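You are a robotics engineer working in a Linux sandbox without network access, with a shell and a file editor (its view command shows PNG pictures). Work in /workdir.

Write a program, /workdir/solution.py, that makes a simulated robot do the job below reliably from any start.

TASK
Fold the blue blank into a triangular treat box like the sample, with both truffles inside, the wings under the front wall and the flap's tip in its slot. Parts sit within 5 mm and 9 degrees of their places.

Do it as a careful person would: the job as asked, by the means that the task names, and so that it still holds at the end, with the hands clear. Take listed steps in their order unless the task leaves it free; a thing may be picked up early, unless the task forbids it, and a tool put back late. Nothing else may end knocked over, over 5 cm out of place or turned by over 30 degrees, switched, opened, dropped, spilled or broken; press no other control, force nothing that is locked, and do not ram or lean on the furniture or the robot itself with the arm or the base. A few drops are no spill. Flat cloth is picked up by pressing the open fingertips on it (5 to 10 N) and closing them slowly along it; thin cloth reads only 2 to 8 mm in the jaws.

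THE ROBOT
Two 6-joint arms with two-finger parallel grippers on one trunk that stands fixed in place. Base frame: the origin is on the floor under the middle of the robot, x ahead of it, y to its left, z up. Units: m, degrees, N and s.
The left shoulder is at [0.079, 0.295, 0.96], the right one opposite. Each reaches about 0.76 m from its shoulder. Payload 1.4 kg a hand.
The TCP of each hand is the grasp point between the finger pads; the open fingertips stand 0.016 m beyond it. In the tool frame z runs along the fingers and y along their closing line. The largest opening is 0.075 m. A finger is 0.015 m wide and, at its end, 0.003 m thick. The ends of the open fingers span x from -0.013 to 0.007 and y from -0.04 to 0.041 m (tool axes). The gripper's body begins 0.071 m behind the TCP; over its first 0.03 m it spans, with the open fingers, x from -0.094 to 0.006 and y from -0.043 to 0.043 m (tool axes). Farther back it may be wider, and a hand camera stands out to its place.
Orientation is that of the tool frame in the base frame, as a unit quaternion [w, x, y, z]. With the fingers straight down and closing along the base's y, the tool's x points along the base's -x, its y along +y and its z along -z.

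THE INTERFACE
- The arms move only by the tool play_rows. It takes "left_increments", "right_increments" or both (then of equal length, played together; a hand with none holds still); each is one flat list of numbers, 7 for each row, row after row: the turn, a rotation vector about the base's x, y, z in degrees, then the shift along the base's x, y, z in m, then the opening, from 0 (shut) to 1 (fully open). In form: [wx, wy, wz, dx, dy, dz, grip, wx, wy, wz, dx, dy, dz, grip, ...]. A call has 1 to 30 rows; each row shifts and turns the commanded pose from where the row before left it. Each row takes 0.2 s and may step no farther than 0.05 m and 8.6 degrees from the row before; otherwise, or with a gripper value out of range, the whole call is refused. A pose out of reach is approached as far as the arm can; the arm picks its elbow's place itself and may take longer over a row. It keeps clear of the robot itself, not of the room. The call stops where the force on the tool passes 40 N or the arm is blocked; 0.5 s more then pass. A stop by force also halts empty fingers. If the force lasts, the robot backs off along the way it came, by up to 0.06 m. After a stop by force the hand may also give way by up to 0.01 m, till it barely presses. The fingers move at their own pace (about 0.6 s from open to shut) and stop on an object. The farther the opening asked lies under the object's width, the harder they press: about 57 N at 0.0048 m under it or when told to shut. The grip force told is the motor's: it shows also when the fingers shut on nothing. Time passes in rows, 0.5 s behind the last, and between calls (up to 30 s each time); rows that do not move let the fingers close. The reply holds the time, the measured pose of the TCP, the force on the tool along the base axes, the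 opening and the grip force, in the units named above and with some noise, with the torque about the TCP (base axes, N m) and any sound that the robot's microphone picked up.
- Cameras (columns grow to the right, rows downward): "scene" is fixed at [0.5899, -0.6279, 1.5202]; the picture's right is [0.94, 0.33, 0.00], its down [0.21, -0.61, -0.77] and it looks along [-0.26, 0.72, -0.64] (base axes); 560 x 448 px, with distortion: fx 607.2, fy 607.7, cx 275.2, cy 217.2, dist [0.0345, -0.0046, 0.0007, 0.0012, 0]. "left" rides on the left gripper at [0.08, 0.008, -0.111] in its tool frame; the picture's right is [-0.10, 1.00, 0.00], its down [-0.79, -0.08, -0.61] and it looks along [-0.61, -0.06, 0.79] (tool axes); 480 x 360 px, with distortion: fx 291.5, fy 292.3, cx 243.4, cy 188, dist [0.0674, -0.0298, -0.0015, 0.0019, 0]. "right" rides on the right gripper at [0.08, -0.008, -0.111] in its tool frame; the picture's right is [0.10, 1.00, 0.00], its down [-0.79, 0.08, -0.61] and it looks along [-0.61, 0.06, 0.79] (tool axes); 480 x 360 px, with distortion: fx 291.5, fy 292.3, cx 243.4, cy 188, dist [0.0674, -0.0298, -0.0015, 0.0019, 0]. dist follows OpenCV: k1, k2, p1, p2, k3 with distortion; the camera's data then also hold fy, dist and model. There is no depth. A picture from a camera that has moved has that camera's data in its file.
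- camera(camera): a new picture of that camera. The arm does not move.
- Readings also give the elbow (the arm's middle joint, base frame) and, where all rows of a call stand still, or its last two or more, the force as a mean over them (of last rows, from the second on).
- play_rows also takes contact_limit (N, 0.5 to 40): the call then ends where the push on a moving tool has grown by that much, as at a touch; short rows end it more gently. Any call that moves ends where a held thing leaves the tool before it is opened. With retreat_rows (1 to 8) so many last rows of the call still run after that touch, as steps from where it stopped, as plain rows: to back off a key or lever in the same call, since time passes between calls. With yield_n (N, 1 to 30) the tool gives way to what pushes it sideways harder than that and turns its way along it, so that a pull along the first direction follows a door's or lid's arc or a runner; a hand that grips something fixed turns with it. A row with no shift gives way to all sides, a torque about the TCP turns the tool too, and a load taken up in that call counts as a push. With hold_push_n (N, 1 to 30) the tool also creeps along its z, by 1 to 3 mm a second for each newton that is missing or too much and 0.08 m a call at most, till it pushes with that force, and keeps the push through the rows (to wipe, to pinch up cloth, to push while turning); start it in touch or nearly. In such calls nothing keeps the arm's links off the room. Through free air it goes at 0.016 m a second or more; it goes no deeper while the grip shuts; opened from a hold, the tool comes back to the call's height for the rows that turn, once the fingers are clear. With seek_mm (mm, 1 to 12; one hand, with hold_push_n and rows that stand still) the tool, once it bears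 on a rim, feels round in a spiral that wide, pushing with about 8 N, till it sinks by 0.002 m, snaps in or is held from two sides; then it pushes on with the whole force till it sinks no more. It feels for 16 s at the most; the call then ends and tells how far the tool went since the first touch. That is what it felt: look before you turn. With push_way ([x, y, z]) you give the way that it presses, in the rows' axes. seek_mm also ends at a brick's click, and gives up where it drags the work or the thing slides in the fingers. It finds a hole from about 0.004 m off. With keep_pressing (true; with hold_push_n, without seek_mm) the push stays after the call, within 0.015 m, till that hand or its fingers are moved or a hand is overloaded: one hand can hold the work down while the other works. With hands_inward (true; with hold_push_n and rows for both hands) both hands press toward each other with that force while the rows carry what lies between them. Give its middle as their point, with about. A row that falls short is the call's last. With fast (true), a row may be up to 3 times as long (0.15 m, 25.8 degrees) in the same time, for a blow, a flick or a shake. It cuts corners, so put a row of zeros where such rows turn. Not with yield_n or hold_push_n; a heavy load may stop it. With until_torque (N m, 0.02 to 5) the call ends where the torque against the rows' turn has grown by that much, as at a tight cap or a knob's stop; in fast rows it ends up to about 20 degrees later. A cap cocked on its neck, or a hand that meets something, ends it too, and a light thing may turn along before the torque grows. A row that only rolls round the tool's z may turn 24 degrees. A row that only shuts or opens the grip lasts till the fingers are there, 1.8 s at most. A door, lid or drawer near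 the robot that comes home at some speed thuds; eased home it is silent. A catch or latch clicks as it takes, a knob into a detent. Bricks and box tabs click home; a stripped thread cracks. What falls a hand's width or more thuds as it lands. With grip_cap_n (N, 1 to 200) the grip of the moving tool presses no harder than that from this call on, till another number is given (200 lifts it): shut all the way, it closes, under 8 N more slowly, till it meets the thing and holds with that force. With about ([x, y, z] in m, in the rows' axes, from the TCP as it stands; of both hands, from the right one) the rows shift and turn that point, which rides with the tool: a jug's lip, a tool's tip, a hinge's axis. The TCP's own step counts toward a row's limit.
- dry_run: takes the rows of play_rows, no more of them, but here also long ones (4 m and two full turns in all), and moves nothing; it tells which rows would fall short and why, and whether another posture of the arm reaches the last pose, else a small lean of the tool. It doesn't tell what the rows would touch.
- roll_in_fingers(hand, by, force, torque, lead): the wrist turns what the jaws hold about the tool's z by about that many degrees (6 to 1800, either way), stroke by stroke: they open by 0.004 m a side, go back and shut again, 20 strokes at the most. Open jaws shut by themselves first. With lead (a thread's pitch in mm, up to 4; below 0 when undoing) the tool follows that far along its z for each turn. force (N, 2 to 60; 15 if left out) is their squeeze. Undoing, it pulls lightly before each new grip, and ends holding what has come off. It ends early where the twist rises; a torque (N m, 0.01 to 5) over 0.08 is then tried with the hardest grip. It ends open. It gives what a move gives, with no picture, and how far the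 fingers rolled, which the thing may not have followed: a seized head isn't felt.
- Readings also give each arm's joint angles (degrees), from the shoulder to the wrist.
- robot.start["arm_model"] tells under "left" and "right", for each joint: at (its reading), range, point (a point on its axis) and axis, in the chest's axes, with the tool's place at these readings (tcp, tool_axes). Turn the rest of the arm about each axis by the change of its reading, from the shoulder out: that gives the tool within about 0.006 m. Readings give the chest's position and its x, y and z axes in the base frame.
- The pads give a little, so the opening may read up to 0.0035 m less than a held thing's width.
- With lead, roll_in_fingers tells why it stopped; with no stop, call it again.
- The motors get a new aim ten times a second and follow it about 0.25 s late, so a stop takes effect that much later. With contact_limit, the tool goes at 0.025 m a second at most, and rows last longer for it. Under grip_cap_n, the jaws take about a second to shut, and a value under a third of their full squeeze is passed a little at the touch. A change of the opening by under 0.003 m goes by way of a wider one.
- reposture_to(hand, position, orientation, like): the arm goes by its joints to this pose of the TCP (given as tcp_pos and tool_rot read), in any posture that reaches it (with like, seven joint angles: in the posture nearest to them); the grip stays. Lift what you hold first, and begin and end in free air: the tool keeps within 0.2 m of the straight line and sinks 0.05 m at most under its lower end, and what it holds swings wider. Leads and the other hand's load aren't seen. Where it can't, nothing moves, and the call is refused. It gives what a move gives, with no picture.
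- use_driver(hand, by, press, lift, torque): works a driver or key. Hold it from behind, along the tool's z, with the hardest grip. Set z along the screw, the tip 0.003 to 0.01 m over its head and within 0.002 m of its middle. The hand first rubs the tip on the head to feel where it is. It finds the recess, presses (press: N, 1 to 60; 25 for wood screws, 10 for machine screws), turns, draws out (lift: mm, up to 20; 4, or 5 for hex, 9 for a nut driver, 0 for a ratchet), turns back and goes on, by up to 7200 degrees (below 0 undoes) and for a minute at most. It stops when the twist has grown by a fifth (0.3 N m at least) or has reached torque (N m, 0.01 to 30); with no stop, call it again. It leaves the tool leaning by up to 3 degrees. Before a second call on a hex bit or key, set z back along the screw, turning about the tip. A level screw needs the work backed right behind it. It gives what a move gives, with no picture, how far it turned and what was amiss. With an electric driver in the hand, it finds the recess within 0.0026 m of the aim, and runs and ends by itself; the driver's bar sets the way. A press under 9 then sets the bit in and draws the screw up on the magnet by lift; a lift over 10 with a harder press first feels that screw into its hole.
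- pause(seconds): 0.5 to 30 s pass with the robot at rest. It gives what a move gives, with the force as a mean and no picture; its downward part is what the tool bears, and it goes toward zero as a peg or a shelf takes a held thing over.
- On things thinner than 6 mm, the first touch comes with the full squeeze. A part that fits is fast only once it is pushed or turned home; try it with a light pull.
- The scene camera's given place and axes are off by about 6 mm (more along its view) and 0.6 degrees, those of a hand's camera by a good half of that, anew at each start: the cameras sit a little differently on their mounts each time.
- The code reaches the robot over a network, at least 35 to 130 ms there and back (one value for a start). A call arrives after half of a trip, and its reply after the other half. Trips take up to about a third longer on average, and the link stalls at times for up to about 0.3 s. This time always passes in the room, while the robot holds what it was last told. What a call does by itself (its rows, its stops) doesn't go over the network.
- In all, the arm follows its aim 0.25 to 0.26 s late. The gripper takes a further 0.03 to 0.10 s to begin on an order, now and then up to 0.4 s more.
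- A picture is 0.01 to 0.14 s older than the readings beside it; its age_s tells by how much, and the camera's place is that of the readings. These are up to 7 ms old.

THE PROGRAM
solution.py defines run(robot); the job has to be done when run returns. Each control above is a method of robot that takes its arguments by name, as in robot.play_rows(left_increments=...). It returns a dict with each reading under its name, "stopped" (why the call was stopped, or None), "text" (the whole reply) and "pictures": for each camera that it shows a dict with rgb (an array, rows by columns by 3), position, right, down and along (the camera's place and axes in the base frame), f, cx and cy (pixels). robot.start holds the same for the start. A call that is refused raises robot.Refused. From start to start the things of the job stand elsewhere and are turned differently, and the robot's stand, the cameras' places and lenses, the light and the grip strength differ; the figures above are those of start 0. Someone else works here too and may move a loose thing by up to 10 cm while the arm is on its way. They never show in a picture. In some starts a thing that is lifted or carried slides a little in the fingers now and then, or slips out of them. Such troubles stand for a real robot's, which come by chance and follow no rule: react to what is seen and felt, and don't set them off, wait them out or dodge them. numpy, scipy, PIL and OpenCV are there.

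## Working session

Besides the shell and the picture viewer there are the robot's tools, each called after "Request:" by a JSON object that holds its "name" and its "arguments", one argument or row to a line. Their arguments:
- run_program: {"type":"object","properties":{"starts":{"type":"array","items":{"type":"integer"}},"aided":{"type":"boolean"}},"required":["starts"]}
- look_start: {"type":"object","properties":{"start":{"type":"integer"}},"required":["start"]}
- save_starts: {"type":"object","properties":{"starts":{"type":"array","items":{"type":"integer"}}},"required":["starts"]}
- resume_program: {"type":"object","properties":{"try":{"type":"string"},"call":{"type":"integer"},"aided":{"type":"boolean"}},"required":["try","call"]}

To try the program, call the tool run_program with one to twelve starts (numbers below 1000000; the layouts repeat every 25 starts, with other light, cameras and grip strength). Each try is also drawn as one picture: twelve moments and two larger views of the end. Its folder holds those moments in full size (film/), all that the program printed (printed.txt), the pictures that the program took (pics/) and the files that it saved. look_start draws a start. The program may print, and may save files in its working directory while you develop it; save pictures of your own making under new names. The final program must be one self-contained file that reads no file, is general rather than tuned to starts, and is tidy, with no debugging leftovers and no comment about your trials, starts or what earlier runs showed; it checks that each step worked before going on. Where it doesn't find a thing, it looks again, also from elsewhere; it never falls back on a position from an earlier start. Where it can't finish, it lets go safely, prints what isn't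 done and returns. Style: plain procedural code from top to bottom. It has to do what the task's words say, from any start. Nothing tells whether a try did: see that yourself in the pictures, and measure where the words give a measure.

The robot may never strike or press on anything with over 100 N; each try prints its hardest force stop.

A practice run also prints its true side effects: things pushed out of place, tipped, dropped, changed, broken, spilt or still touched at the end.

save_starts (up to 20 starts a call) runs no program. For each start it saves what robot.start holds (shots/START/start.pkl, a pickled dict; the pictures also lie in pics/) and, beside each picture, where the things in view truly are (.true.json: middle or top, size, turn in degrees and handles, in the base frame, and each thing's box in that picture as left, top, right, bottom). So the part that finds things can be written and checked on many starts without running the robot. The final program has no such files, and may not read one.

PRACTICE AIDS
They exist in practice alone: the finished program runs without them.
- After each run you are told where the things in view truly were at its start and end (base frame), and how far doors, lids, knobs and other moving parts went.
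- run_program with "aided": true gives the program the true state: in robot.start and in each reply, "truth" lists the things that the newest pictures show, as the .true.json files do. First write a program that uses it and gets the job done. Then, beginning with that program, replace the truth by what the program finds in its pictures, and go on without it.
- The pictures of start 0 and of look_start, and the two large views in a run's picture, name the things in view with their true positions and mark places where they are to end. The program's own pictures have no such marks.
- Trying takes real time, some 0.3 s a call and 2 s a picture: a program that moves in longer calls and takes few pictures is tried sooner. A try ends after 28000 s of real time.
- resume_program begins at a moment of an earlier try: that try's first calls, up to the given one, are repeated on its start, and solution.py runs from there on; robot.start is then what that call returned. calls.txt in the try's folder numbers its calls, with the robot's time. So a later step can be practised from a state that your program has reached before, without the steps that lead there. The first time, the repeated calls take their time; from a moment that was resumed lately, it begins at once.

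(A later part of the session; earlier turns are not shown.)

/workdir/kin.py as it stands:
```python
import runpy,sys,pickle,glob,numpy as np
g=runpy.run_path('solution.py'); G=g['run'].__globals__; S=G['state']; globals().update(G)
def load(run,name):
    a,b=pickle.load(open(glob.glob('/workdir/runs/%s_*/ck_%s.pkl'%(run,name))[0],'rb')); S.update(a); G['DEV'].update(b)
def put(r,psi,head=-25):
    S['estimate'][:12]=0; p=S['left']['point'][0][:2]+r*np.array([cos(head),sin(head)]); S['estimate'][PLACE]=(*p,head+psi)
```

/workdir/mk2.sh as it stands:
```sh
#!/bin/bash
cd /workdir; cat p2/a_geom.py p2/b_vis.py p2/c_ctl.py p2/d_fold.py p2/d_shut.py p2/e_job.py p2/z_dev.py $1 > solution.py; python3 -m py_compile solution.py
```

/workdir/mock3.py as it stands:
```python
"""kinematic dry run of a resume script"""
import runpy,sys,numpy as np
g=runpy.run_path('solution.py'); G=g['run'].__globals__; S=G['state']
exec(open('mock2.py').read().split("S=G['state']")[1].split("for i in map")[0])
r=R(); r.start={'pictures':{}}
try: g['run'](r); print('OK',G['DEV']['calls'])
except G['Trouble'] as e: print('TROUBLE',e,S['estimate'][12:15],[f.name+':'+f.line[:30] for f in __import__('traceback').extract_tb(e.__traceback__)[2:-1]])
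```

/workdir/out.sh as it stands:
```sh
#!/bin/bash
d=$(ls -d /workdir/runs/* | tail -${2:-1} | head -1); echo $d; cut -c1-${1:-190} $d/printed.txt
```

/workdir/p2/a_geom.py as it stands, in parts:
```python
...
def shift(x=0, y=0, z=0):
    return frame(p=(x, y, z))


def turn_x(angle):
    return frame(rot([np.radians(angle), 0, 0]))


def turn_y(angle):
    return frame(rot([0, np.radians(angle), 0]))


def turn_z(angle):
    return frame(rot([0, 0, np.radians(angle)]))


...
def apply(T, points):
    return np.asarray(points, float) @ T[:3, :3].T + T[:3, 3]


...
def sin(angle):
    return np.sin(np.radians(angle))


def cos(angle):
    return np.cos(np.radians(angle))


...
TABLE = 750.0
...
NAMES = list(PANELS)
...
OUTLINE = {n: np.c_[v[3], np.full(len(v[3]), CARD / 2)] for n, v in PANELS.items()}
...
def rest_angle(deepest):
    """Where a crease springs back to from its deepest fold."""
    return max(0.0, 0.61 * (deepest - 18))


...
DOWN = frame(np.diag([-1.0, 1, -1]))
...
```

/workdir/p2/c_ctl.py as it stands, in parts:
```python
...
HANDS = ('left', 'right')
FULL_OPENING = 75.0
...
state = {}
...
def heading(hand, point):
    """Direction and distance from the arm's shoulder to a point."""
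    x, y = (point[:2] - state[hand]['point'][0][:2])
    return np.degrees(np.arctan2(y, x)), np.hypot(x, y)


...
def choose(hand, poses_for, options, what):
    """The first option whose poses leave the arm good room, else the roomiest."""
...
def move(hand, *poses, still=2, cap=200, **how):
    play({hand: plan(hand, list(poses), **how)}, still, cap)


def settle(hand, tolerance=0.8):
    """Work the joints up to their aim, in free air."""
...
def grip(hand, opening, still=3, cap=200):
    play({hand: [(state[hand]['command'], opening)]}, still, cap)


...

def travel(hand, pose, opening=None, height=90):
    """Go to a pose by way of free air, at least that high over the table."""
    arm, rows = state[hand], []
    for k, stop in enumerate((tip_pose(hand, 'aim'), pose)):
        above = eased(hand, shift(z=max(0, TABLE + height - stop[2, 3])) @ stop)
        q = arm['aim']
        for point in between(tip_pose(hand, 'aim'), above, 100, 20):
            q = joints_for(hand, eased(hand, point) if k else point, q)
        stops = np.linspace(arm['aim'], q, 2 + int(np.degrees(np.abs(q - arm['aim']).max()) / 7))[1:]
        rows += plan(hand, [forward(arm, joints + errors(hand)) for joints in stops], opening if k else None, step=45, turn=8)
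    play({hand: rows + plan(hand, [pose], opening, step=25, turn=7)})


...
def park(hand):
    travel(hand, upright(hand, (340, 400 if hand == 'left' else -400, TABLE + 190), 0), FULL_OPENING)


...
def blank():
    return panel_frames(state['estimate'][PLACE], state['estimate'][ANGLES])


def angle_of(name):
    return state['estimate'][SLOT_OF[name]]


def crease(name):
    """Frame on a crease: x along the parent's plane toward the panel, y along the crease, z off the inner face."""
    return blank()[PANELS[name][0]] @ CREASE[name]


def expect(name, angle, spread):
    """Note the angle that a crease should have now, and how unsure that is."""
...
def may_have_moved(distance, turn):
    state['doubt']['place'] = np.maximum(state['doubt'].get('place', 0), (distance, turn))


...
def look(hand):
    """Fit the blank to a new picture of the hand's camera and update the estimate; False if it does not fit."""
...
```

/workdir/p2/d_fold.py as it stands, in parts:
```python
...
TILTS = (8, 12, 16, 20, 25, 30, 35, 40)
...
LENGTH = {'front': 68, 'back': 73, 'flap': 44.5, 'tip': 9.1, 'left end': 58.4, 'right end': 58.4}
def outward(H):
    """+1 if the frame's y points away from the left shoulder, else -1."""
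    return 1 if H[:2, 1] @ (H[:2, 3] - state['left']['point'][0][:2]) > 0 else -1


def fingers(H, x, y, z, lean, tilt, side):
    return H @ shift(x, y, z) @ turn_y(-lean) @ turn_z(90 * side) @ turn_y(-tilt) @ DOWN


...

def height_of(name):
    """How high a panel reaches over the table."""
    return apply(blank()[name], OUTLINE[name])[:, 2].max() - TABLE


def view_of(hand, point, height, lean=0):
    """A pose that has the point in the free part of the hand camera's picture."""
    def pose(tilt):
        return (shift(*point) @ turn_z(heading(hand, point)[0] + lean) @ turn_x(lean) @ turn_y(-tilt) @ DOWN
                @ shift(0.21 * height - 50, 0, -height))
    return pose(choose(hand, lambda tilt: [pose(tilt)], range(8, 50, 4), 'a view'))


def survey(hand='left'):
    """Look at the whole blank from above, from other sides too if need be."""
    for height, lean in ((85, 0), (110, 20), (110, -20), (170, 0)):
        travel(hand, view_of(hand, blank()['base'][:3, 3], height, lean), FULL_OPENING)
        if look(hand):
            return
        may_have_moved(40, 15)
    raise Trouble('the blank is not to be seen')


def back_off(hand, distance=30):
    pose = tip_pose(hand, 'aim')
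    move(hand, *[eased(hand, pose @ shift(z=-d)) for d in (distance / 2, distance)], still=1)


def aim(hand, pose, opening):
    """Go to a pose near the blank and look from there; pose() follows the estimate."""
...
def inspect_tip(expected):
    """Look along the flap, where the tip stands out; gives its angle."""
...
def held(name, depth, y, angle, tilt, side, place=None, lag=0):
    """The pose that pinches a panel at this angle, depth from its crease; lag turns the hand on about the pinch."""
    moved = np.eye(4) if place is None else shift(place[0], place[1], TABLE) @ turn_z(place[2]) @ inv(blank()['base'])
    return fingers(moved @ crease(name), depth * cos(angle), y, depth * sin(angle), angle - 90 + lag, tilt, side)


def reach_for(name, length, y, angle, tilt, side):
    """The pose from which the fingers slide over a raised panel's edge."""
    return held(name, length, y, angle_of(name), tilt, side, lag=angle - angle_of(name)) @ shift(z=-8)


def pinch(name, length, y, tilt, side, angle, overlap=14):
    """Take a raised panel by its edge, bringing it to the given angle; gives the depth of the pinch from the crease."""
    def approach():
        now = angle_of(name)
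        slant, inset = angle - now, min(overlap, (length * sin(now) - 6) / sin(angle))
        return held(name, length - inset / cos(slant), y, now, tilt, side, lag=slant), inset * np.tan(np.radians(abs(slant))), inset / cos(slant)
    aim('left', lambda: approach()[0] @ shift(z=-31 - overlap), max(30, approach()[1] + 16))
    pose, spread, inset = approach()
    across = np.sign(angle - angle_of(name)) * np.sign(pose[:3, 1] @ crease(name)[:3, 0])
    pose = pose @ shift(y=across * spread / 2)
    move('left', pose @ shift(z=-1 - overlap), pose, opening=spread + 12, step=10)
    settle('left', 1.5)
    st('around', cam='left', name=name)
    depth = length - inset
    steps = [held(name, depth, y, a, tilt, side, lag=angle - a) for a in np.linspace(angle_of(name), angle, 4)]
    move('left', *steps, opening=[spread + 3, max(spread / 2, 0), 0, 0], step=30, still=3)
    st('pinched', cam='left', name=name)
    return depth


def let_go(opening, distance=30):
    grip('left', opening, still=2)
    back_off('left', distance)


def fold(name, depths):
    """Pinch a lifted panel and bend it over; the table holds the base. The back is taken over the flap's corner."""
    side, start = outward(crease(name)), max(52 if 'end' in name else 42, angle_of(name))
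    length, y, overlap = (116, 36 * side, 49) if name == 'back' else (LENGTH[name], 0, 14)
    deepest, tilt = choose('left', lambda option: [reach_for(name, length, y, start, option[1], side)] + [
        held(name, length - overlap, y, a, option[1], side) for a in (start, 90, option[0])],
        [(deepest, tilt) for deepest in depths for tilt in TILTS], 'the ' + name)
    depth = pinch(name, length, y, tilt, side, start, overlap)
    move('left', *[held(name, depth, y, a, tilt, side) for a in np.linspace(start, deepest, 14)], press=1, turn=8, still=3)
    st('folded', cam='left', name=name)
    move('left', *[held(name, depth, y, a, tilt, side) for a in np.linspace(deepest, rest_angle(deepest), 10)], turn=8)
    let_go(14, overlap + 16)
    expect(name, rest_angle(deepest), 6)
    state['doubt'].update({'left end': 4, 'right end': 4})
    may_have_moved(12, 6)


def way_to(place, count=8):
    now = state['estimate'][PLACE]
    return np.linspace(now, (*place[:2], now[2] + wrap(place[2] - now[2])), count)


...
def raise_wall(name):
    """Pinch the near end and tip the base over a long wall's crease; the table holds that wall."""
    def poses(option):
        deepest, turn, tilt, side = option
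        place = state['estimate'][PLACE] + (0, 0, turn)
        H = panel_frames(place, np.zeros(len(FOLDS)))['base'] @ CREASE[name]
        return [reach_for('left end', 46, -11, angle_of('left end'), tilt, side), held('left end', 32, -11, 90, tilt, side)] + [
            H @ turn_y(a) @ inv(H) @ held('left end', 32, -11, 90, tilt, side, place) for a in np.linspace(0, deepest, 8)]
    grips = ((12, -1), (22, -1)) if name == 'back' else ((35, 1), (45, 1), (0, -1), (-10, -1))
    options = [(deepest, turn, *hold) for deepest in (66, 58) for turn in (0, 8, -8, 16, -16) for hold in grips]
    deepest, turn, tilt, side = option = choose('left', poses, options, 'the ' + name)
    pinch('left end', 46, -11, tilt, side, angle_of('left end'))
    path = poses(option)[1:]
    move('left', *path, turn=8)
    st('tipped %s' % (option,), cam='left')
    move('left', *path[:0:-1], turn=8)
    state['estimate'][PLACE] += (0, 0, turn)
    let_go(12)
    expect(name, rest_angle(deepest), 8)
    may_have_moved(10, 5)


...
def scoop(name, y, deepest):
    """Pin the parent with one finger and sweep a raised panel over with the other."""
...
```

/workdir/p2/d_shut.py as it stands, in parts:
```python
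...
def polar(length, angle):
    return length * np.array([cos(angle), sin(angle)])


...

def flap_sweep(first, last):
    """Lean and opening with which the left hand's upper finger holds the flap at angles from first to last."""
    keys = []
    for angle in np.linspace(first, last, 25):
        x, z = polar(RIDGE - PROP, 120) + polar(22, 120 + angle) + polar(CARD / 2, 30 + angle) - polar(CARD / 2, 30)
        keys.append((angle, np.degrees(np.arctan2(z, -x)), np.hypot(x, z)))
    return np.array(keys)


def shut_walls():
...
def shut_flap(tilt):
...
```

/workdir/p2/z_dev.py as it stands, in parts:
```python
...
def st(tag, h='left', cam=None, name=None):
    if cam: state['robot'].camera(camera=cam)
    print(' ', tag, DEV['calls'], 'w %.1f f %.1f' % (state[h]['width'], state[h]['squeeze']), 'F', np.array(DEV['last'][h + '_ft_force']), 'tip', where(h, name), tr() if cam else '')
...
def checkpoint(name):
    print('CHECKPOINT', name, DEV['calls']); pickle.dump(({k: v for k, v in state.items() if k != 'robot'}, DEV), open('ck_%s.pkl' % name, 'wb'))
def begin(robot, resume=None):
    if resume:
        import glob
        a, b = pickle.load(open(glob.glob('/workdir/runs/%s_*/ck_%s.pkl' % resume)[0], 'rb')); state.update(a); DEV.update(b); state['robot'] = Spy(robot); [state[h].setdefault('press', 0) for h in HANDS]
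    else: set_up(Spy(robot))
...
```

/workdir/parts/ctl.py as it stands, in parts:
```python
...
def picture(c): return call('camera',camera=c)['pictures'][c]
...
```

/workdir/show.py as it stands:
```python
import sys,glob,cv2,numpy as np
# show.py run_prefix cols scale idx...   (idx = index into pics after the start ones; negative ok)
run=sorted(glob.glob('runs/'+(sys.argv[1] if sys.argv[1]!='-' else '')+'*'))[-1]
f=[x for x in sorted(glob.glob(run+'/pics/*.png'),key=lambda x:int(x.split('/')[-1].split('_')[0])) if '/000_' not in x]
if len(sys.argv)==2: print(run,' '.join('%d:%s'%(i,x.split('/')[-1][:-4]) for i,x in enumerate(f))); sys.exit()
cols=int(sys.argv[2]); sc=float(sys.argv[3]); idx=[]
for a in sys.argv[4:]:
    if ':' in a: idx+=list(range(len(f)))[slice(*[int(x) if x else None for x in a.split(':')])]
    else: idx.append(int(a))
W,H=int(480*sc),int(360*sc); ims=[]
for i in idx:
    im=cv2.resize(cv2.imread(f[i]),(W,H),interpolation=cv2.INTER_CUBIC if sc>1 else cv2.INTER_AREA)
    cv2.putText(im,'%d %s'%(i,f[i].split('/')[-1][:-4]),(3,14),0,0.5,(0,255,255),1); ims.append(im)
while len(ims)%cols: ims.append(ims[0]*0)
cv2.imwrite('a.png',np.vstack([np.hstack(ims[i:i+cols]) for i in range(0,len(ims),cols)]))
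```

View /workdir/a.png

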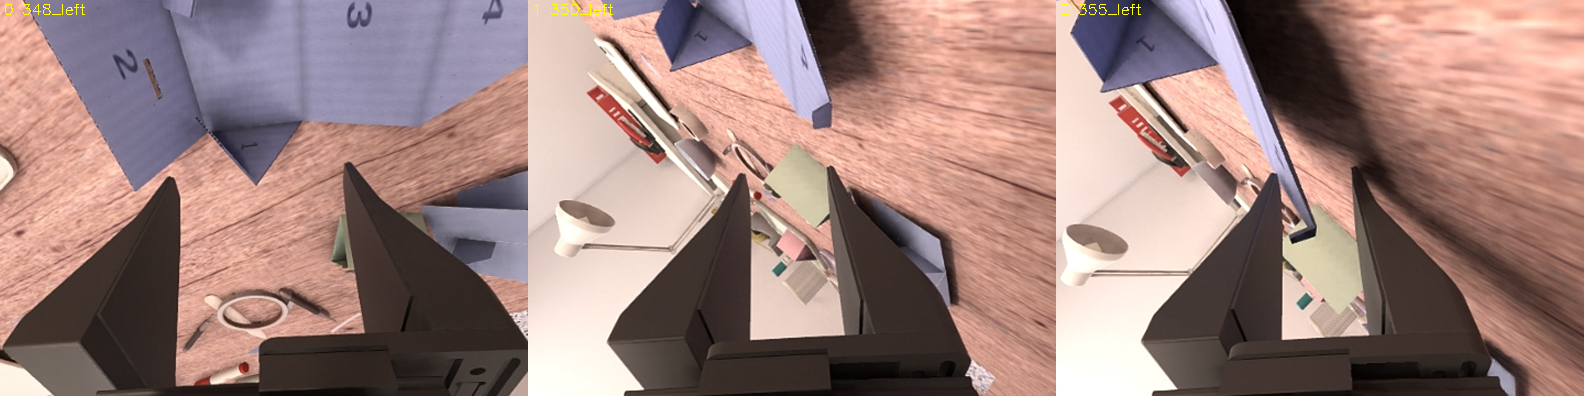

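```bash
cd /workdir; python - <<'E'
s=open('p2/d_fold.py').read()
s=s.replace("def pinch(name, length, y, tilt, side, angle, overlap=14):","def pinch(name, length, y, tilt, side, angle):")
s=s.replace("min(overlap, (length * sin(now) - 6) / sin(angle))","min(14, (length * sin(now) - 6) / sin(angle))")
s=s.replace("aim('left', lambda: approach()[0] @ shift(z=-31 - overlap), max(30, approach()[1] + 16))","aim('left', lambda: approach()[0] @ shift(z=-45), 30)")
s=s.replace("move('left', pose @ shift(z=-1 - overlap), pose, opening=spread + 12, step=10)","move('left', pose @ shift(z=-15), pose, opening=spread + 14, step=10)")
a=s.index('def fold(name'); b=s.index('def way_to')
s=s[:a]+'''def fold(name, depths):
    """Pinch a lifted panel and bend it over; the table holds the base."""
    side, length, start = outward(crease(name)), LENGTH[name], max(52 if 'end' in name else 44, angle_of(name))
    deepest, tilt = choose('left', lambda option: [reach_for(name, length, 0, start, option[1], side)] + [
        held(name, length - 14, 0, a, option[1], side) for a in (start, 90, option[0])],
        [(deepest, tilt) for deepest in depths for tilt in TILTS], 'the ' + name)
    depth = pinch(name, length, 0, tilt, side, start)
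    move('left', *[held(name, depth, 0, a, tilt, side) for a in np.linspace(start, deepest, 14)], press=1, turn=8, still=3)
    st('folded', cam='left', name=name)
    move('left', *[held(name, depth, 0, a, tilt, side) for a in np.linspace(deepest, rest_angle(deepest), 10)], turn=8)
    let_go(14)
    expect(name, rest_angle(deepest), 6)
    state['doubt'].update({'left end': 4, 'right end': 4} if name == 'front' else {})
    may_have_moved(12, 6)


'''+s[b:]
s=s.replace('''def let_go(opening, distance=30):
    grip('left', opening, still=2)
    back_off('left', distance)''','''def let_go(opening):
    grip('left', opening, still=2)
    back_off('left')''')
s=s.replace("for deepest in (66, 58) for turn in (0, 8,","for deepest in depths for turn in (0, 8,")
s=s.replace("grips = ((12, -1), (22, -1)) if name == 'back' else ((35, 1), (45, 1), (0, -1), (-10, -1))","depths, grips = ((54,), ((12, -1), (22, -1))) if name == 'back' else ((66, 58), ((35, 1), (45, 1), (0, -1), (-10, -1)))")
open('p2/d_fold.py','w').write(s)
s=open('p2/d_shut.py').read()
s=s.replace('''def flap_sweep''','''def sweep_back(deepest=112):
    """The right hand pins the base while the left bends the raised back over with its shut fingers."""
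    def pin():
        return blank()['base'] @ shift(0, -24, 1.5) @ turn_z(90) @ turn_y(-40) @ DOWN

    def under(angle, tilt):
        x, z = polar(116, angle) - polar(np.interp(angle, (20, 57), (14, 54)), max(angle, 47)) + polar(4, angle - 90)
        return fingers(crease('back'), x, 0, z, -60, tilt, outward(crease('back')))

    def before(tilt):
        return shift(*crease('back')[:3, 0] * 15) @ under(angle_of('back'), tilt)
    tilt = choose('left', lambda t: [before(t) @ shift(z=-15), under(60, t), under(deepest, t)], TILTS, 'the back')
    aim('right', lambda: shift(z=90) @ pin() @ shift(z=-40), 30)
    move('right', pin() @ shift(z=-50), pin() @ shift(z=-8), opening=0, step=12)
    settle('right', 1.5)
    move('right', pin(), press=9)
    st('pinned', 'right', cam='right')
    aim('left', lambda: shift(z=45) @ before(tilt) @ shift(z=-15), 30)
    move('left', before(tilt) @ shift(z=-15), before(tilt), opening=0)
    settle('left', 1.5)
    st('before', cam='left', name='back')
    move('left', *[under(a, tilt) for a in np.linspace(angle_of('back'), deepest, 16)], still=3)
    st('swept', cam='left', name='back')
    move('left', *[under(a, tilt) for a in np.linspace(deepest, rest_angle(deepest) - 12, 10)], still=1)
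    back_off('left')
    move('right', pin() @ shift(z=-10), pin() @ shift(z=-70))
    expect('back', rest_angle(deepest), 6)
    may_have_moved(8, 4)


def flap_sweep''')
open('p2/d_shut.py','w').write(s)
E
grep -n "raise\|CHECK\|^Ll 278" runs/056_start3/printed.txt; cat > e19.py <<'E'
def run(robot):
    begin(robot, ('051', 'tip1'))
    scoop('tip', 0, 178); inspect_tip(95)
    expect('tip', 95, 1)
    raise_wall('front'); survey()
    park('left')
    survey('right')
    travel('right', view_of('right', blank()['base'][:3, 3], 85, 22)); look('right')
    checkpoint('seen')
    sweep_back(); park('right'); survey()
    fold('front', (115,)); survey()
    checkpoint('front2')
    if angle_of('back') < 45: return
    park('left')
    tilt = shut_walls()
    checkpoint('walls')
    shut_flap(tilt)
E
./mk2.sh e19.py; python mock3.py
```

```text
10:Ll 278 True 95/95 b2.9  j [-1.4  0.7  0.6] [482  86 -24] T 482 77 -25 front=31 Lend=89 
16:CHECKPOINT front2 295
23:CHECKPOINT back2 312
26:CHECKPOINT seen 317
34:CHECKPOINT walls 337
tip:8 tip:25 front:(66,0,35,1) a view:8 a view:24 a view:36 back:30 a view:8 front:(115,20) a view:8 back:20 OK 300
```

Request:
{"name": "resume_program", "arguments": {
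  "try": "runs/051_start3",
  "call": 247,
  "aided": true
}}

```text
start 3: the program crashed; ended at 521 s after 65 calls; force stops 0; side effects: none; picture: runs/058_start3/film.png
truly, at the start (base frame, m): blue box blank middle [0.49, 0.089, 0.751], turned 5.0 degrees; gold truffle middle [0.424, -0.15, 0.764], turned -84.0 degrees; gold truffle middle [0.43, -0.208, 0.764], turned -84.0 degrees; ruler middle [0.42, -0.58, 0.751], turned -10.0 degrees; finished sample box middle [0.481, 0.365, 0.782], turned -120.0 degrees; blue box blank tip middle [0.476, 0.244, 0.751], turned to 0.0 degrees (shut 90.0, open 0.0); kitchen scale tare button middle [0.604, -0.615, 0.769], slid to -0.0 (shut 0.0, open 0.002); blue box blank flap middle [0.479, 0.213, 0.751], turned to 0.0 degrees (shut 120.0, open 0.0); long blue card offcut middle [0.611, 0.371, 0.75], its own corners [[0.585, 0.423, 0.75], [0.61, 0.332, 0.75], [0.636, 0.356, 0.75], [0.636, 0.356, 0.75]], 100% lying open; blue box blank back middle [0.484, 0.16, 0.751], turned to 0.0 degrees (shut 120.0, open 0.0); kitchen scale middle [0.69, -0.56, 0.759], turned -90.0 degrees; blue box blank left end middle [0.421, 0.083, 0.751], turned to 0.0 degrees (shut 90.0, open 0.0); truffle dish middle [0.427, -0.179, 0.754], turned -84.0 degrees
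truly, at the end (base frame, m): blue box blank middle [0.441, -0.006, 0.751], turned -36.0 degrees; gold truffle middle [0.424, -0.15, 0.764], turned -84.0 degrees; gold truffle middle [0.43, -0.208, 0.764], turned -84.0 degrees; blue box blank tip middle [0.501, 0.075, 0.846], turned to 96.8 degrees (shut 90.0, open 0.0); blue box blank flap middle [0.494, 0.065, 0.822], turned to -0.9 degrees (shut 120.0, open 0.0); blue box blank back middle [0.475, 0.039, 0.78], turned to 53.4 degrees (shut 120.0, open 0.0); blue box blank left end middle [0.401, 0.024, 0.77], turned to 88.9 degrees (shut 90.0, open 0.0); blue box blank left wing middle [0.397, 0.002, 0.78], turned to 72.9 degrees (shut 90.0, open 0.0); blue box blank right wing middle [0.461, -0.046, 0.779], turned to 68.9 degrees (shut 90.0, open 0.0); blue box blank right end middle [0.481, -0.035, 0.77], turned to 91.4 degrees (shut 90.0, open 0.0); blue box blank front middle [0.403, -0.058, 0.768], turned to 30.2 degrees (shut 120.0, open 0.0); base of the mint box middle [0.673, 0.093, 0.774], turned to -0.0 degrees (shut 0.0, open 19.0); front of the mint box middle [0.696, 0.071, 0.78], turned to -0.0 degrees (shut 0.0, open 19.0); ruler middle [0.42, -0.58, 0.751], turned -10.0 degrees; right front gusset of the mint box middle [0.697, 0.045, 0.767], turned to 0.0 degrees (shut 0.0, open -90.0); right back gusset of the mint box middle [0.693, 0.048, 0.75], turned to -0.1 degrees (shut 0.0, open 90.0)
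truly, parts that move: blue box blank tip turns from 90 (shut) to 0 (open) degrees: 0 at the start, 0 to 172 on the way, 96.8 at the end; kitchen scale tare button slides from 0 (shut) to 2 (open) mm: -0 at the start, -0 to -0 on the way, -0 at the end; blue box blank flap turns from 120 (shut) to 0 (open) degrees: 0 at the start, -7.9 to 0.6 on the way, -0.9 at the end; blue box blank back turns from 120 (shut) to 0 (open) degrees: 0 at the start, 0 to 110.1 on the way, 53.4 at the end; blue box blank left end turns from 90 (shut) to 0 (open) degrees: 0 at the start, 0 to 91.2 on the way, 88.9 at the end; back base flap of the blue box turns from 90 (shut) to 0 (open) degrees: -0.1 at the start, -0.1 to -0.1 on the way, -0.1 at the end; blue box blank right end turns from 90 (shut) to 0 (open) degrees: 91.5 at the start, 91.4 to 91.5 on the way, 91.4 at the end; base of the mint box turns from 0 (shut) to 19 (open) degrees: -0 at the start, -0 to -0 on the way, -0 at the end
Ll 249 True 93/98 b3.5  j [ 1.8 -1.8 -1.3] [483  88 -24] T 483 78 -25 back=20 tip=66 Rend=92 Lend=90 Rwing=69 Lwing=73 ERR tip+29
  pinned 28 reach 178 255 w 31.8 f 0.0 F [ 0.6 -0.4 11.8] tip [-19.    5.7 -36.9] 
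  scooped 257 w 21.6 f 0.1 F [-7.5 -0.5  9.8] tip [-23.7   5.8 -34.7] T 482 78 -23 t20 tip=172
Ll 261 True 94/94 b2.4  j [0.4 0.9 0.1] [482  88 -24] T 482 79 -24 tip=97 
Ll 262 True 94/94 b2.4  j [-0.2  0.2  0.1] [482  87 -24] T 482 79 -24  
Ll 264 True 81/81 b3.3  j [1.4 0.2 1.1] [482  87 -24] T 482 79 -24  
  around 269 w 14.4 f 0.1 F [-4.1  0.1 -0.1] tip [ -0.5 -11.9  31.6] T 482 79 -24 
  pinched 271 w 0.6 f 50.9 F [ 4.2 -0.4 -0.3] tip [ -0.3 -11.   32.3] T 484 78 -25 Lend=88
  tipped (66, 0, 35, 1) 273 w 0.6 f 50.5 F [-5.3  7.3  0.5] tip [-51.2 -50.3  57.8] T 470 54 -26 t65 front=64 Lend=91
Ll 278 True 97/97 b2.8  j [-1.3  0.4  0.7] [483  87 -25] T 482 79 -25 front=31 Lend=89 
Lr 281 True 128/129 b34.0  j [-5.6 14.3  0. ] [481  82 -25] T 482 79 -25  
Lr 283 True 107/111 b2.7  j [ 1.  -2.2 -0.8] [483  85 -24] T 482 79 -25  
CHECKPOINT seen 283
Lr 285 True 117/117 b2.4  j [ 0.3  0.  -0.3] [483  85 -24] T 482 79 -25  
  pinned 290 w 0.0 f 38.3 F [-5.  -4.1 10.2] tip [ -0.  -28.5  -1.3] T 482 79 -25 
Ll 292 True 74/74 b3.2  j [-1.4 -0.4 -1.2] [483  86 -24] T 482 79 -25  
  before 298 w 0.0 f 39.6 F [-9.6 -4.6  4.9] tip [115.9   0.7  26.2] T 482 80 -25 
  swept 300 w 0.0 f 39.3 F [ 5.1  3.5 -3.5] tip [-15.6   2.   54.6] T 482 80 -25 back=110 flap=-8 tip=136
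Ll 306 False 17/62 b10.8 x2 j [0. 0. 0.] [483  86 -24] T 458 11 -43 t1 back=54 flap=-1 tip=97 
Ll 308 False 26/182 b11.3 x2 j [0. 0. 0.] [483  86 -24] T 441 -6 -36  ERR back+4
Ll 310 False 25/167 b10.2 x2 j [0. 0. 0.] [483  86 -24] T 441 -6 -36  ERR back+4
Ll 312 False 58/161 b11.2 x2 j [0. 0. 0.] [483  86 -24] T 441 -6 -36  ERR back+4
Traceback (most recent call last):
  File "solution.py", line 1241, in run
    sweep_back(); park('right'); survey()
                                 ~~~~~~^^
  File "solution.py", line 696, in survey
    raise Trouble('the blank is not to be seen')
<run_path>.Trouble: the blank is not to be seen
```

```bash
cd /workdir; python - <<'E'
s=open('p2/c_ctl.py').read()
s=s.replace('''def travel(hand, pose, opening=None, height=90):
    """Go to a pose by way of free air, at least that high over the table."""
    arm, rows = state[hand], []
''','''def travel(hand, pose, opening=None):
    """Go to a pose by way of the free air over the blank."""
    arm, rows, height = state[hand], [], free_height()
''')
s=s.replace('''def crease(name):''','''def height_of(name):
    """How high a panel reaches over the table."""
    return apply(blank()[name], OUTLINE[name])[:, 2].max() - TABLE


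def free_height():
    return max(90, max(map(height_of, NAMES)) + 30)


def crease(name):''')
open('p2/c_ctl.py','w').write(s)
s=open('p2/d_fold.py').read()
a=s.index('def height_of'); b=s.index('def view_of')
s=s[:a]+s[b:]
s=s.replace('''    for height, lean in ((85, 0), (110, 20), (110, -20), (170, 0)):
        travel(hand, view_of(hand, blank()['base'][:3, 3], height, lean), FULL_OPENING)''','''    for higher, lean in ((0, 0), (25, 20), (25, -20), (80, 0)):
        travel(hand, view_of(hand, blank()['base'][:3, 3], free_height() + higher, lean), FULL_OPENING)''')
s=s.replace('''    """A pose that has the point in the free part of the hand camera's picture."""
    def pose(tilt):
        return (shift(*point) @ turn_z(heading(hand, point)[0] + lean) @ turn_x(lean) @ turn_y(-tilt) @ DOWN
                @ shift(0.21 * height - 50, 0, -height))''','''    """A pose at that height which has the point in the free part of the hand camera's picture."""
    def pose(tilt):
        far = (height / cos(lean) - 50 * sin(tilt)) / (cos(tilt) - 0.21 * sin(tilt))
        return (shift(*point) @ turn_z(heading(hand, point)[0] + lean) @ turn_x(lean) @ turn_y(-tilt) @ DOWN
                @ shift(0.21 * far - 50, 0, -far))''')
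open('p2/d_fold.py','w').write(s)
s=open('p2/d_shut.py').read()
s=s.replace("shift(0, -24, 1.5) @ turn_z(90) @ turn_y(-40)","shift(0, -24, 1.5) @ turn_z(90) @ turn_y(-44)")
s=s.replace("    move('right', pin() @ shift(z=-10), pin() @ shift(z=-70))\n    expect('back', rest_angle(deepest), 6)\n","    expect('back', rest_angle(deepest), 6)\n    move('right', pin() @ shift(z=-10), pin() @ shift(z=-70))\n")
open('p2/d_shut.py','w').write(s)
E
cat > e19.py <<'E'
def run(robot):
    begin(robot, ('058', 'seen'))
    sweep_back(); park('right'); survey()
    fold('front', (115,)); survey()
    checkpoint('front2')
    if angle_of('back') < 45: return
    park('left')
    tilt = shut_walls()
    checkpoint('walls')
    shut_flap(tilt)
E
./mk2.sh e19.py; python mock3.py; cat > t1.py <<'E'
from kin import *
load('058','seen')
for h in HANDS:
  for lean in (0,22):
    T=view_of(h,blank()['base'][:3,3],127,lean); print(h,T[:3,3]-blank()['base'][:3,3])
E
python t1.py
```

```text
back:30 a view:8 front:(115,20) a view:8 back:20 OK 318
left [  5.5  -2.8 127. ]
left [-31.8 -48.8 127. ]
right [-23.2 -21.1 127. ]
right [ 18.6 -79.7 127. ]
```

Request:
{"name": "resume_program", "arguments": {
  "try": "runs/058_start3",
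  "call": 283,
  "aided": true
}}

```text
start 3: the program ran to its end; ended at 531 s after 38 calls; force stops 0; side effects: none; picture: runs/059_start3/film.png
truly, at the start (base frame, m): blue box blank middle [0.49, 0.089, 0.751], turned 5.0 degrees; gold truffle middle [0.424, -0.15, 0.764], turned -84.0 degrees; gold truffle middle [0.43, -0.208, 0.764], turned -84.0 degrees; ruler middle [0.42, -0.58, 0.751], turned -10.0 degrees; finished sample box middle [0.481, 0.365, 0.782], turned -120.0 degrees; blue box blank tip middle [0.476, 0.244, 0.751], turned to 0.0 degrees (shut 90.0, open 0.0); kitchen scale tare button middle [0.604, -0.615, 0.769], slid to -0.0 (shut 0.0, open 0.002); blue box blank flap middle [0.479, 0.213, 0.751], turned to 0.0 degrees (shut 120.0, open 0.0); long blue card offcut middle [0.611, 0.371, 0.75], its own corners [[0.585, 0.423, 0.75], [0.61, 0.332, 0.75], [0.636, 0.356, 0.75], [0.636, 0.356, 0.75]], 100% lying open; blue box blank back middle [0.484, 0.16, 0.751], turned to 0.0 degrees (shut 120.0, open 0.0); kitchen scale middle [0.69, -0.56, 0.759], turned -90.0 degrees; blue box blank left end middle [0.421, 0.083, 0.751], turned to 0.0 degrees (shut 90.0, open 0.0); truffle dish middle [0.427, -0.179, 0.754], turned -84.0 degrees
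truly, at the end (base frame, m): blue box blank middle [0.481, 0.078, 0.751], turned -24.0 degrees; gold truffle middle [0.424, -0.15, 0.764], turned -84.0 degrees; gold truffle middle [0.43, -0.208, 0.764], turned -84.0 degrees; blue box blank right wing middle [0.511, 0.042, 0.78], turned to 69.0 degrees (shut 90.0, open 0.0); blue box blank right end middle [0.528, 0.057, 0.77], turned to 85.8 degrees (shut 90.0, open 0.0); blue box blank front middle [0.459, 0.03, 0.779], turned to 57.0 degrees (shut 120.0, open 0.0); blue box blank left wing middle [0.434, 0.078, 0.78], turned to 73.1 degrees (shut 90.0, open 0.0); blue box blank left end middle [0.434, 0.1, 0.77], turned to 85.4 degrees (shut 90.0, open 0.0); blue box blank back middle [0.509, 0.141, 0.764], turned to 21.3 degrees (shut 120.0, open 0.0); blue box blank flap middle [0.53, 0.186, 0.783], turned to 1.0 degrees (shut 120.0, open 0.0); blue box blank tip middle [0.539, 0.207, 0.797], turned to 96.7 degrees (shut 90.0, open 0.0); base of the mint box middle [0.673, 0.093, 0.774], turned to -0.0 degrees (shut 0.0, open 19.0); front of the mint box middle [0.696, 0.071, 0.78], turned to -0.0 degrees (shut 0.0, open 19.0); right front gusset of the mint box middle [0.697, 0.045, 0.767], turned to 0.0 degrees (shut 0.0, open -90.0); right back gusset of the mint box middle [0.693, 0.048, 0.75], turned to -0.1 degrees (shut 0.0, open 90.0); lid flap of the mint box middle [0.709, 0.066, 0.77], turned to -0.0 degrees (shut 0.0, open 130.0)
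truly, parts that move: blue box blank tip turns from 90 (shut) to 0 (open) degrees: 0 at the start, 0 to 172 on the way, 96.7 at the end; kitchen scale tare button slides from 0 (shut) to 2 (open) mm: -0 at the start, -0 to -0 on the way, -0 at the end; blue box blank flap turns from 120 (shut) to 0 (open) degrees: 0 at the start, -0.3 to 1.1 on the way, 1 at the end; blue box blank back turns from 120 (shut) to 0 (open) degrees: 0 at the start, 0 to 34.4 on the way, 21.3 at the end; blue box blank left end turns from 90 (shut) to 0 (open) degrees: 0 at the start, 0 to 91.2 on the way, 85.4 at the end; back base flap of the blue box turns from 90 (shut) to 0 (open) degrees: -0.1 at the start, -0.1 to -0.1 on the way, -0.1 at the end; blue box blank right end turns from 90 (shut) to 0 (open) degrees: 91.5 at the start, 85 to 91.5 on the way, 85.8 at the end; base of the mint box turns from 0 (shut) to 19 (open) degrees: -0 at the start, -0 to -0 on the way, -0 at the end
Lr 285 True 113/113 b2.6  j [ 0.3 -0.2 -0.3] [483  85 -24] T 482 79 -25  
  pinned 291 w 0.0 f 38.5 F [-5.4 -5.  10.4] tip [ -1.6 -31.3  -1.6] T 482 79 -25 
Ll 293 True 75/75 b3.2  j [-1.4 -0.6 -1. ] [483  86 -24] T 482 80 -25  
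  before 299 w 0.0 f 39.9 F [ 8.9  4.9 -1.2] tip [114.4   2.9  27.2] T 482 80 -25 
  swept 301 w 0.0 f 39.4 F [ 5.6  2.4 -2.8] tip [-12.8   0.4  53.3] T 479 72 -25 t44 front=44 back=34
Ll 307 True 128/128 b3.1  j [-0.1 -3.7  0.3] [484  88 -24] T 483 81 -24 front=30 back=22 
Ll 309 True 88/90 b3.0  j [-0.4 -1.2 -1.1] [485  88 -24] T 483 81 -24  
  around 312 w 17.8 f 0.0 F [ 5.6 -9.7 -2.2] tip [48.1  0.2 25.2] T 483 81 -24 front=28
  pinched 314 w 0.8 f 27.0 F [  4.8 -10.2  -1.8] tip [37.5  0.5 36.9] T 485 83 -24 front=42
  folded 316 w 0.8 f 28.0 F [-5.4  0.7  1.9] tip [-25.4   1.   50.9] T 486 84 -24 t2 front=111 Rend=85 Lend=85 Rwing=87 Lwing=87
Ll 321 True 100/100 b2.6  j [0.1 5.5 0.2] [483  84 -24] T 481 78 -24 front=57 Rwing=69 Lwing=73 ERR Lend+5
CHECKPOINT front2 321
```

```bash
cd /workdir && sed -i 's/shift(0, -24, 1.5) @ turn_z(90)/shift(0, -10, 0.5) @ turn_z(90)/' p2/d_shut.py && ./mk2.sh e19.py
```

```text
(no output)
```

Request:
{"name": "resume_program", "arguments": {
  "try": "runs/058_start3",
  "call": 283,
  "aided": true
}}

```text
start 3: the program ran to its end; ended at 598 s after 86 calls; force stops 0; side effects: wedge front is still touched; picture: runs/060_start3/film.png
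truly, at the start (base frame, m): blue box blank middle [0.49, 0.089, 0.751], turned 5.0 degrees; gold truffle middle [0.424, -0.15, 0.764], turned -84.0 degrees; gold truffle middle [0.43, -0.208, 0.764], turned -84.0 degrees; ruler middle [0.42, -0.58, 0.751], turned -10.0 degrees; finished sample box middle [0.481, 0.365, 0.782], turned -120.0 degrees; blue box blank tip middle [0.476, 0.244, 0.751], turned to 0.0 degrees (shut 90.0, open 0.0); kitchen scale tare button middle [0.604, -0.615, 0.769], slid to -0.0 (shut 0.0, open 0.002); blue box blank flap middle [0.479, 0.213, 0.751], turned to 0.0 degrees (shut 120.0, open 0.0); long blue card offcut middle [0.611, 0.371, 0.75], its own corners [[0.585, 0.423, 0.75], [0.61, 0.332, 0.75], [0.636, 0.356, 0.75], [0.636, 0.356, 0.75]], 100% lying open; blue box blank back middle [0.484, 0.16, 0.751], turned to 0.0 degrees (shut 120.0, open 0.0); kitchen scale middle [0.69, -0.56, 0.759], turned -90.0 degrees; blue box blank left end middle [0.421, 0.083, 0.751], turned to 0.0 degrees (shut 90.0, open 0.0); truffle dish middle [0.427, -0.179, 0.754], turned -84.0 degrees
truly, at the end (base frame, m): blue box blank middle [0.468, 0.058, 0.768], turned -27.0 degrees; gold truffle middle [0.424, -0.15, 0.764], turned -84.0 degrees; gold truffle middle [0.43, -0.208, 0.764], turned -84.0 degrees; blue box blank front middle [0.452, 0.027, 0.819], turned to 52.1 degrees (shut 120.0, open 0.0); blue box blank left wing middle [0.429, 0.075, 0.804], turned to 73.0 degrees (shut 90.0, open 0.0); blue box blank right wing middle [0.504, 0.036, 0.804], turned to 68.9 degrees (shut 90.0, open 0.0); blue box blank left end middle [0.426, 0.09, 0.785], turned to 85.4 degrees (shut 90.0, open 0.0); blue box blank right end middle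 [0.518, 0.043, 0.785], turned to 85.8 degrees (shut 90.0, open 0.0); blue box blank back middle [0.497, 0.116, 0.76], turned to 45.9 degrees (shut 120.0, open 0.0); blue box blank flap middle [0.52, 0.161, 0.774], turned to -1.0 degrees (shut 120.0, open 0.0); blue box blank tip middle [0.532, 0.183, 0.785], turned to 96.3 degrees (shut 90.0, open 0.0); truffle dish middle [0.427, -0.179, 0.754], turned -84.0 degrees; base of the mint box middle [0.673, 0.093, 0.774], turned to -0.0 degrees (shut 0.0, open 19.0); right side of the mint box middle [0.677, 0.058, 0.766], turned to 0.0 degrees (shut 0.0, open 19.0); front of the mint box middle [0.696, 0.071, 0.78], turned to -0.0 degrees (shut 0.0, open 19.0); right back gusset of the mint box middle [0.693, 0.048, 0.75], turned to -0.1 degrees (shut 0.0, open 90.0)
truly, parts that move: blue box blank tip turns from 90 (shut) to 0 (open) degrees: 0 at the start, 0 to 143.9 on the way, 96.3 at the end; kitchen scale tare button slides from 0 (shut) to 2 (open) mm: -0 at the start, -0 to -0 on the way, -0 at the end; blue box blank flap turns from 120 (shut) to 0 (open) degrees: 0 at the start, -8.6 to 0 on the way, -1 at the end; blue box blank back turns from 120 (shut) to 0 (open) degrees: 0 at the start, 0 to 109.5 on the way, 45.9 at the end; blue box blank left end turns from 90 (shut) to 0 (open) degrees: 0 at the start, 0 to 88.9 on the way, 85.4 at the end; blue box blank right wing turns from 90 (shut) to 0 (open) degrees: 68.9 at the start, 68.9 to 86.6 on the way, 68.9 at the end; blue box blank right end turns from 90 (shut) to 0 (open) degrees: 91.4 at the start, 85 to 91.4 on the way, 85.8 at the end; blue box blank front turns from 120 (shut) to 0 (open) degrees: 30.7 at the start, 30.7 to 111.2 on the way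, 52.1 at the end
 -0.5] tip [112.2   2.4  27.6] T 482 80 -25 
  swept 302 w 0.0 f 39.5 F [ 6.   3.1 -2.9] tip [-15.3   2.6  55.4] T 482 80 -25 back=110 flap=-9 tip=144
Ll 308 True 131/132 b11.3 x2 j [-1.8 25.   1.1] [482  81 -26] T 469 49 -28 back=51 flap=-1 tip=97 
Ll 310 True 75/91 b5.0  j [-5.2  7.1 -7. ] [480  77 -24] T 469 49 -28  
  around 314 w 17.8 f 0.0 F [ 2.6 -4.7 -3.2] tip [47.7 -0.5 26.7] T 469 49 -28 
  pinched 316 w 0.8 f 27.3 F [  5.  -11.1  -2. ] tip [36.8  0.1 36.8] T 470 52 -28 front=42
  folded 318 w 0.8 f 27.3 F [-0.8 -0.2  2.9] tip [-27.1  -0.2  49.2] T 474 56 -28 t2 front=111 Rend=85 Lend=85 Rwing=87 Lwing=87
Ll 323 True 133/133 b3.0  j [0.3 8.9 1. ] [478  70 -25] T 469 44 -28 front=58 Rwing=69 Lwing=73 ERR Lend+5
CHECKPOINT front2 323
Lr 326 True 81/88 b13.4 x2 j [-2.1 18.9  0.2] [474  64 -26] T 469 44 -28  
Lr 328 True 86/86 b2.3  j [-2.3  0.8 -0.1] [474  63 -25] T 469 44 -28  
Ll 331 False 32/102 b10.9 x2 j [0. 0. 0.] [474  63 -25] T 470 47 -28 t7 back=49 tip=99 
Ll 333 True 98/108 b1.2  j [ 0.2 -5.4 -0.7] [475  68 -25] T 470 46 -28 back=48 tip=97 
Ll 335 True 44/45 b11.4 x2 j [ 2.6  5.9 -1. ] [474  67 -24] T 467 38 -29 t1 front=62 back=42 tip=110 ERR front-5 tip-11
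  before 345 w 0.0 f 36.7 F [ 7.9  1.9 -3.6] tip [38.3  1.1 16.6] T 468 41 -30 t26 front=58 tip=96
  pushed 347 w 75.0 f 0.1 F [-4.9 -4.5  1.5] tip [ 9.  -0.8 33.9] T 470 44 -27 t31 
  pushed 348 w 0.0 f 36.7 F [ 7.5  2.8 -3.6] tip [ 5.4  2.4 30.7] T 470 44 -27 t31 
  pushed 350 w 75.0 f 0.2 F [-5.6 -2.7  2.2] tip [-13.4  -1.6  28.6] T 479 64 -27 t32 
  pushed 351 w 0.0 f 37.3 F [ 7.5  1.7 -2.4] tip [-21.7   2.5  28.9] T 479 64 -27 t32 
CHECKPOINT walls 351
  spread 353 w 57.6 f 0.1 F [ 7.9  3.3 -4. ] tip [-28.9   1.1  48.8] T 480 62 -27 t27 front=61 back=45
  tilted 355 w 57.6 f 0.1 F [ 9.4  2.5 -1.6] tip [-29.3  -4.   48.9] T 478 55 -28 t21 front=69
  flap 357 w 51.4 f 0.0 F [ 8.5  1.5 -1.7] tip [-29.6  -3.7  47. ] T 477 54 -28 t18 front=72
  flap 359 w 44.8 f 0.1 F [ 5.1 -0.1 -2.4] tip [-30.1  -2.8  42.2] T 478 55 -28 t16 front=75
  flap 361 w 40.0 f 0.0 F [ 6.6 -1.8 -1.8] tip [-29.9  -1.4  37.7] T 479 57 -28 t15 
  flap 363 w 31.2 f 0.0 F [-1.   0.8 -1.6] tip [-29.2   0.2  35.3] T 480 61 -29 t17 front=70
  open 365 w 49.8 f 0.2 F [ 2.1  2.7 -2.6] tip [-23.1   1.4  35. ] T 479 58 -29 t23 front=67
  left gone 367 w 50.0 f 0.0 F [ 7.  -2.  -2.5] tip [-12.8  14.5  80.2] T 469 61 -27 t41 front=52
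  right gone 369 w 50.2 f 0.1 F [ 6.2 -1.6 -2.3] tip [-17.1  17.4  81.5] T 468 58 -27 t30
```

```bash
cd /workdir && ./out.sh 170 | head -6; python show.py 060 | cut -c1-400; python - <<'E'
import cv2,numpy as np,glob
r='runs/060_start3/'
print(sorted(glob.glob(r+'fit*')))
ims=[cv2.imread(r+f) for f in ('fit_308.jpg','fit_310.jpg','fit_323.jpg','fit_328.jpg','fit_331.jpg','fit_335.jpg')]
cv2.imwrite('a.png',cv2.resize(np.vstack([np.hstack(ims[:3]),np.hstack(ims[3:])]),None,fx=.5,fy=.5,interpolation=cv2.INTER_AREA))
E
```

```text
/workdir/runs/060_start3
Lr 285 True 110/110 b2.5  j [ 0.3 -0.2 -0.4] [483  85 -24] T 482 79 -25  
  pinned 292 w 0.0 f 38.7 F [-3.5 -3.7 11.6] tip [ -1.1 -18.1  -1.8] T 482 79 -25 
Ll 294 True 40/41 b3.2  j [-1.2 -0.7 -1. ] [484  85 -24] T 482 79 -25  
  before 300 w 0.0 f 39.3 F [ 8.8  5.2 -0.5] tip [112.2   2.4  27.6] T 482 80 -25 
  swept 302 w 0.0 f 39.5 F [ 6.   3.1 -2.9] tip [-15.3   2.6  55.4] T 482 80 -25 back=110 flap=-9 tip=144
runs/060_start3 0:336_right 1:338_right 2:345_right 3:347_left 4:353_left 5:356_left 6:362_left 7:364_left 8:368_left 9:371_left 10:373_left 11:378_left 12:381_right 13:383_right 14:387_left 15:389_left 16:391_left 17:401_left 18:403_right 19:404_left 20:407_right 21:408_left 22:410_left 23:412_left 24:414_right 25:416_right 26:418_right 27:420_right 28:422_right 29:424_right 30:426_right
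['runs/060_start3/fit_285.jpg', 'runs/060_start3/fit_294.jpg', 'runs/060_start3/fit_308.jpg', 'runs/060_start3/fit_310.jpg', 'runs/060_start3/fit_323.jpg', 'runs/060_start3/fit_326.jpg', 'runs/060_start3/fit_328.jpg', 'runs/060_start3/fit_331.jpg', 'runs/060_start3/fit_333.jpg', 'runs/060_start3/fit_335.jpg']
```

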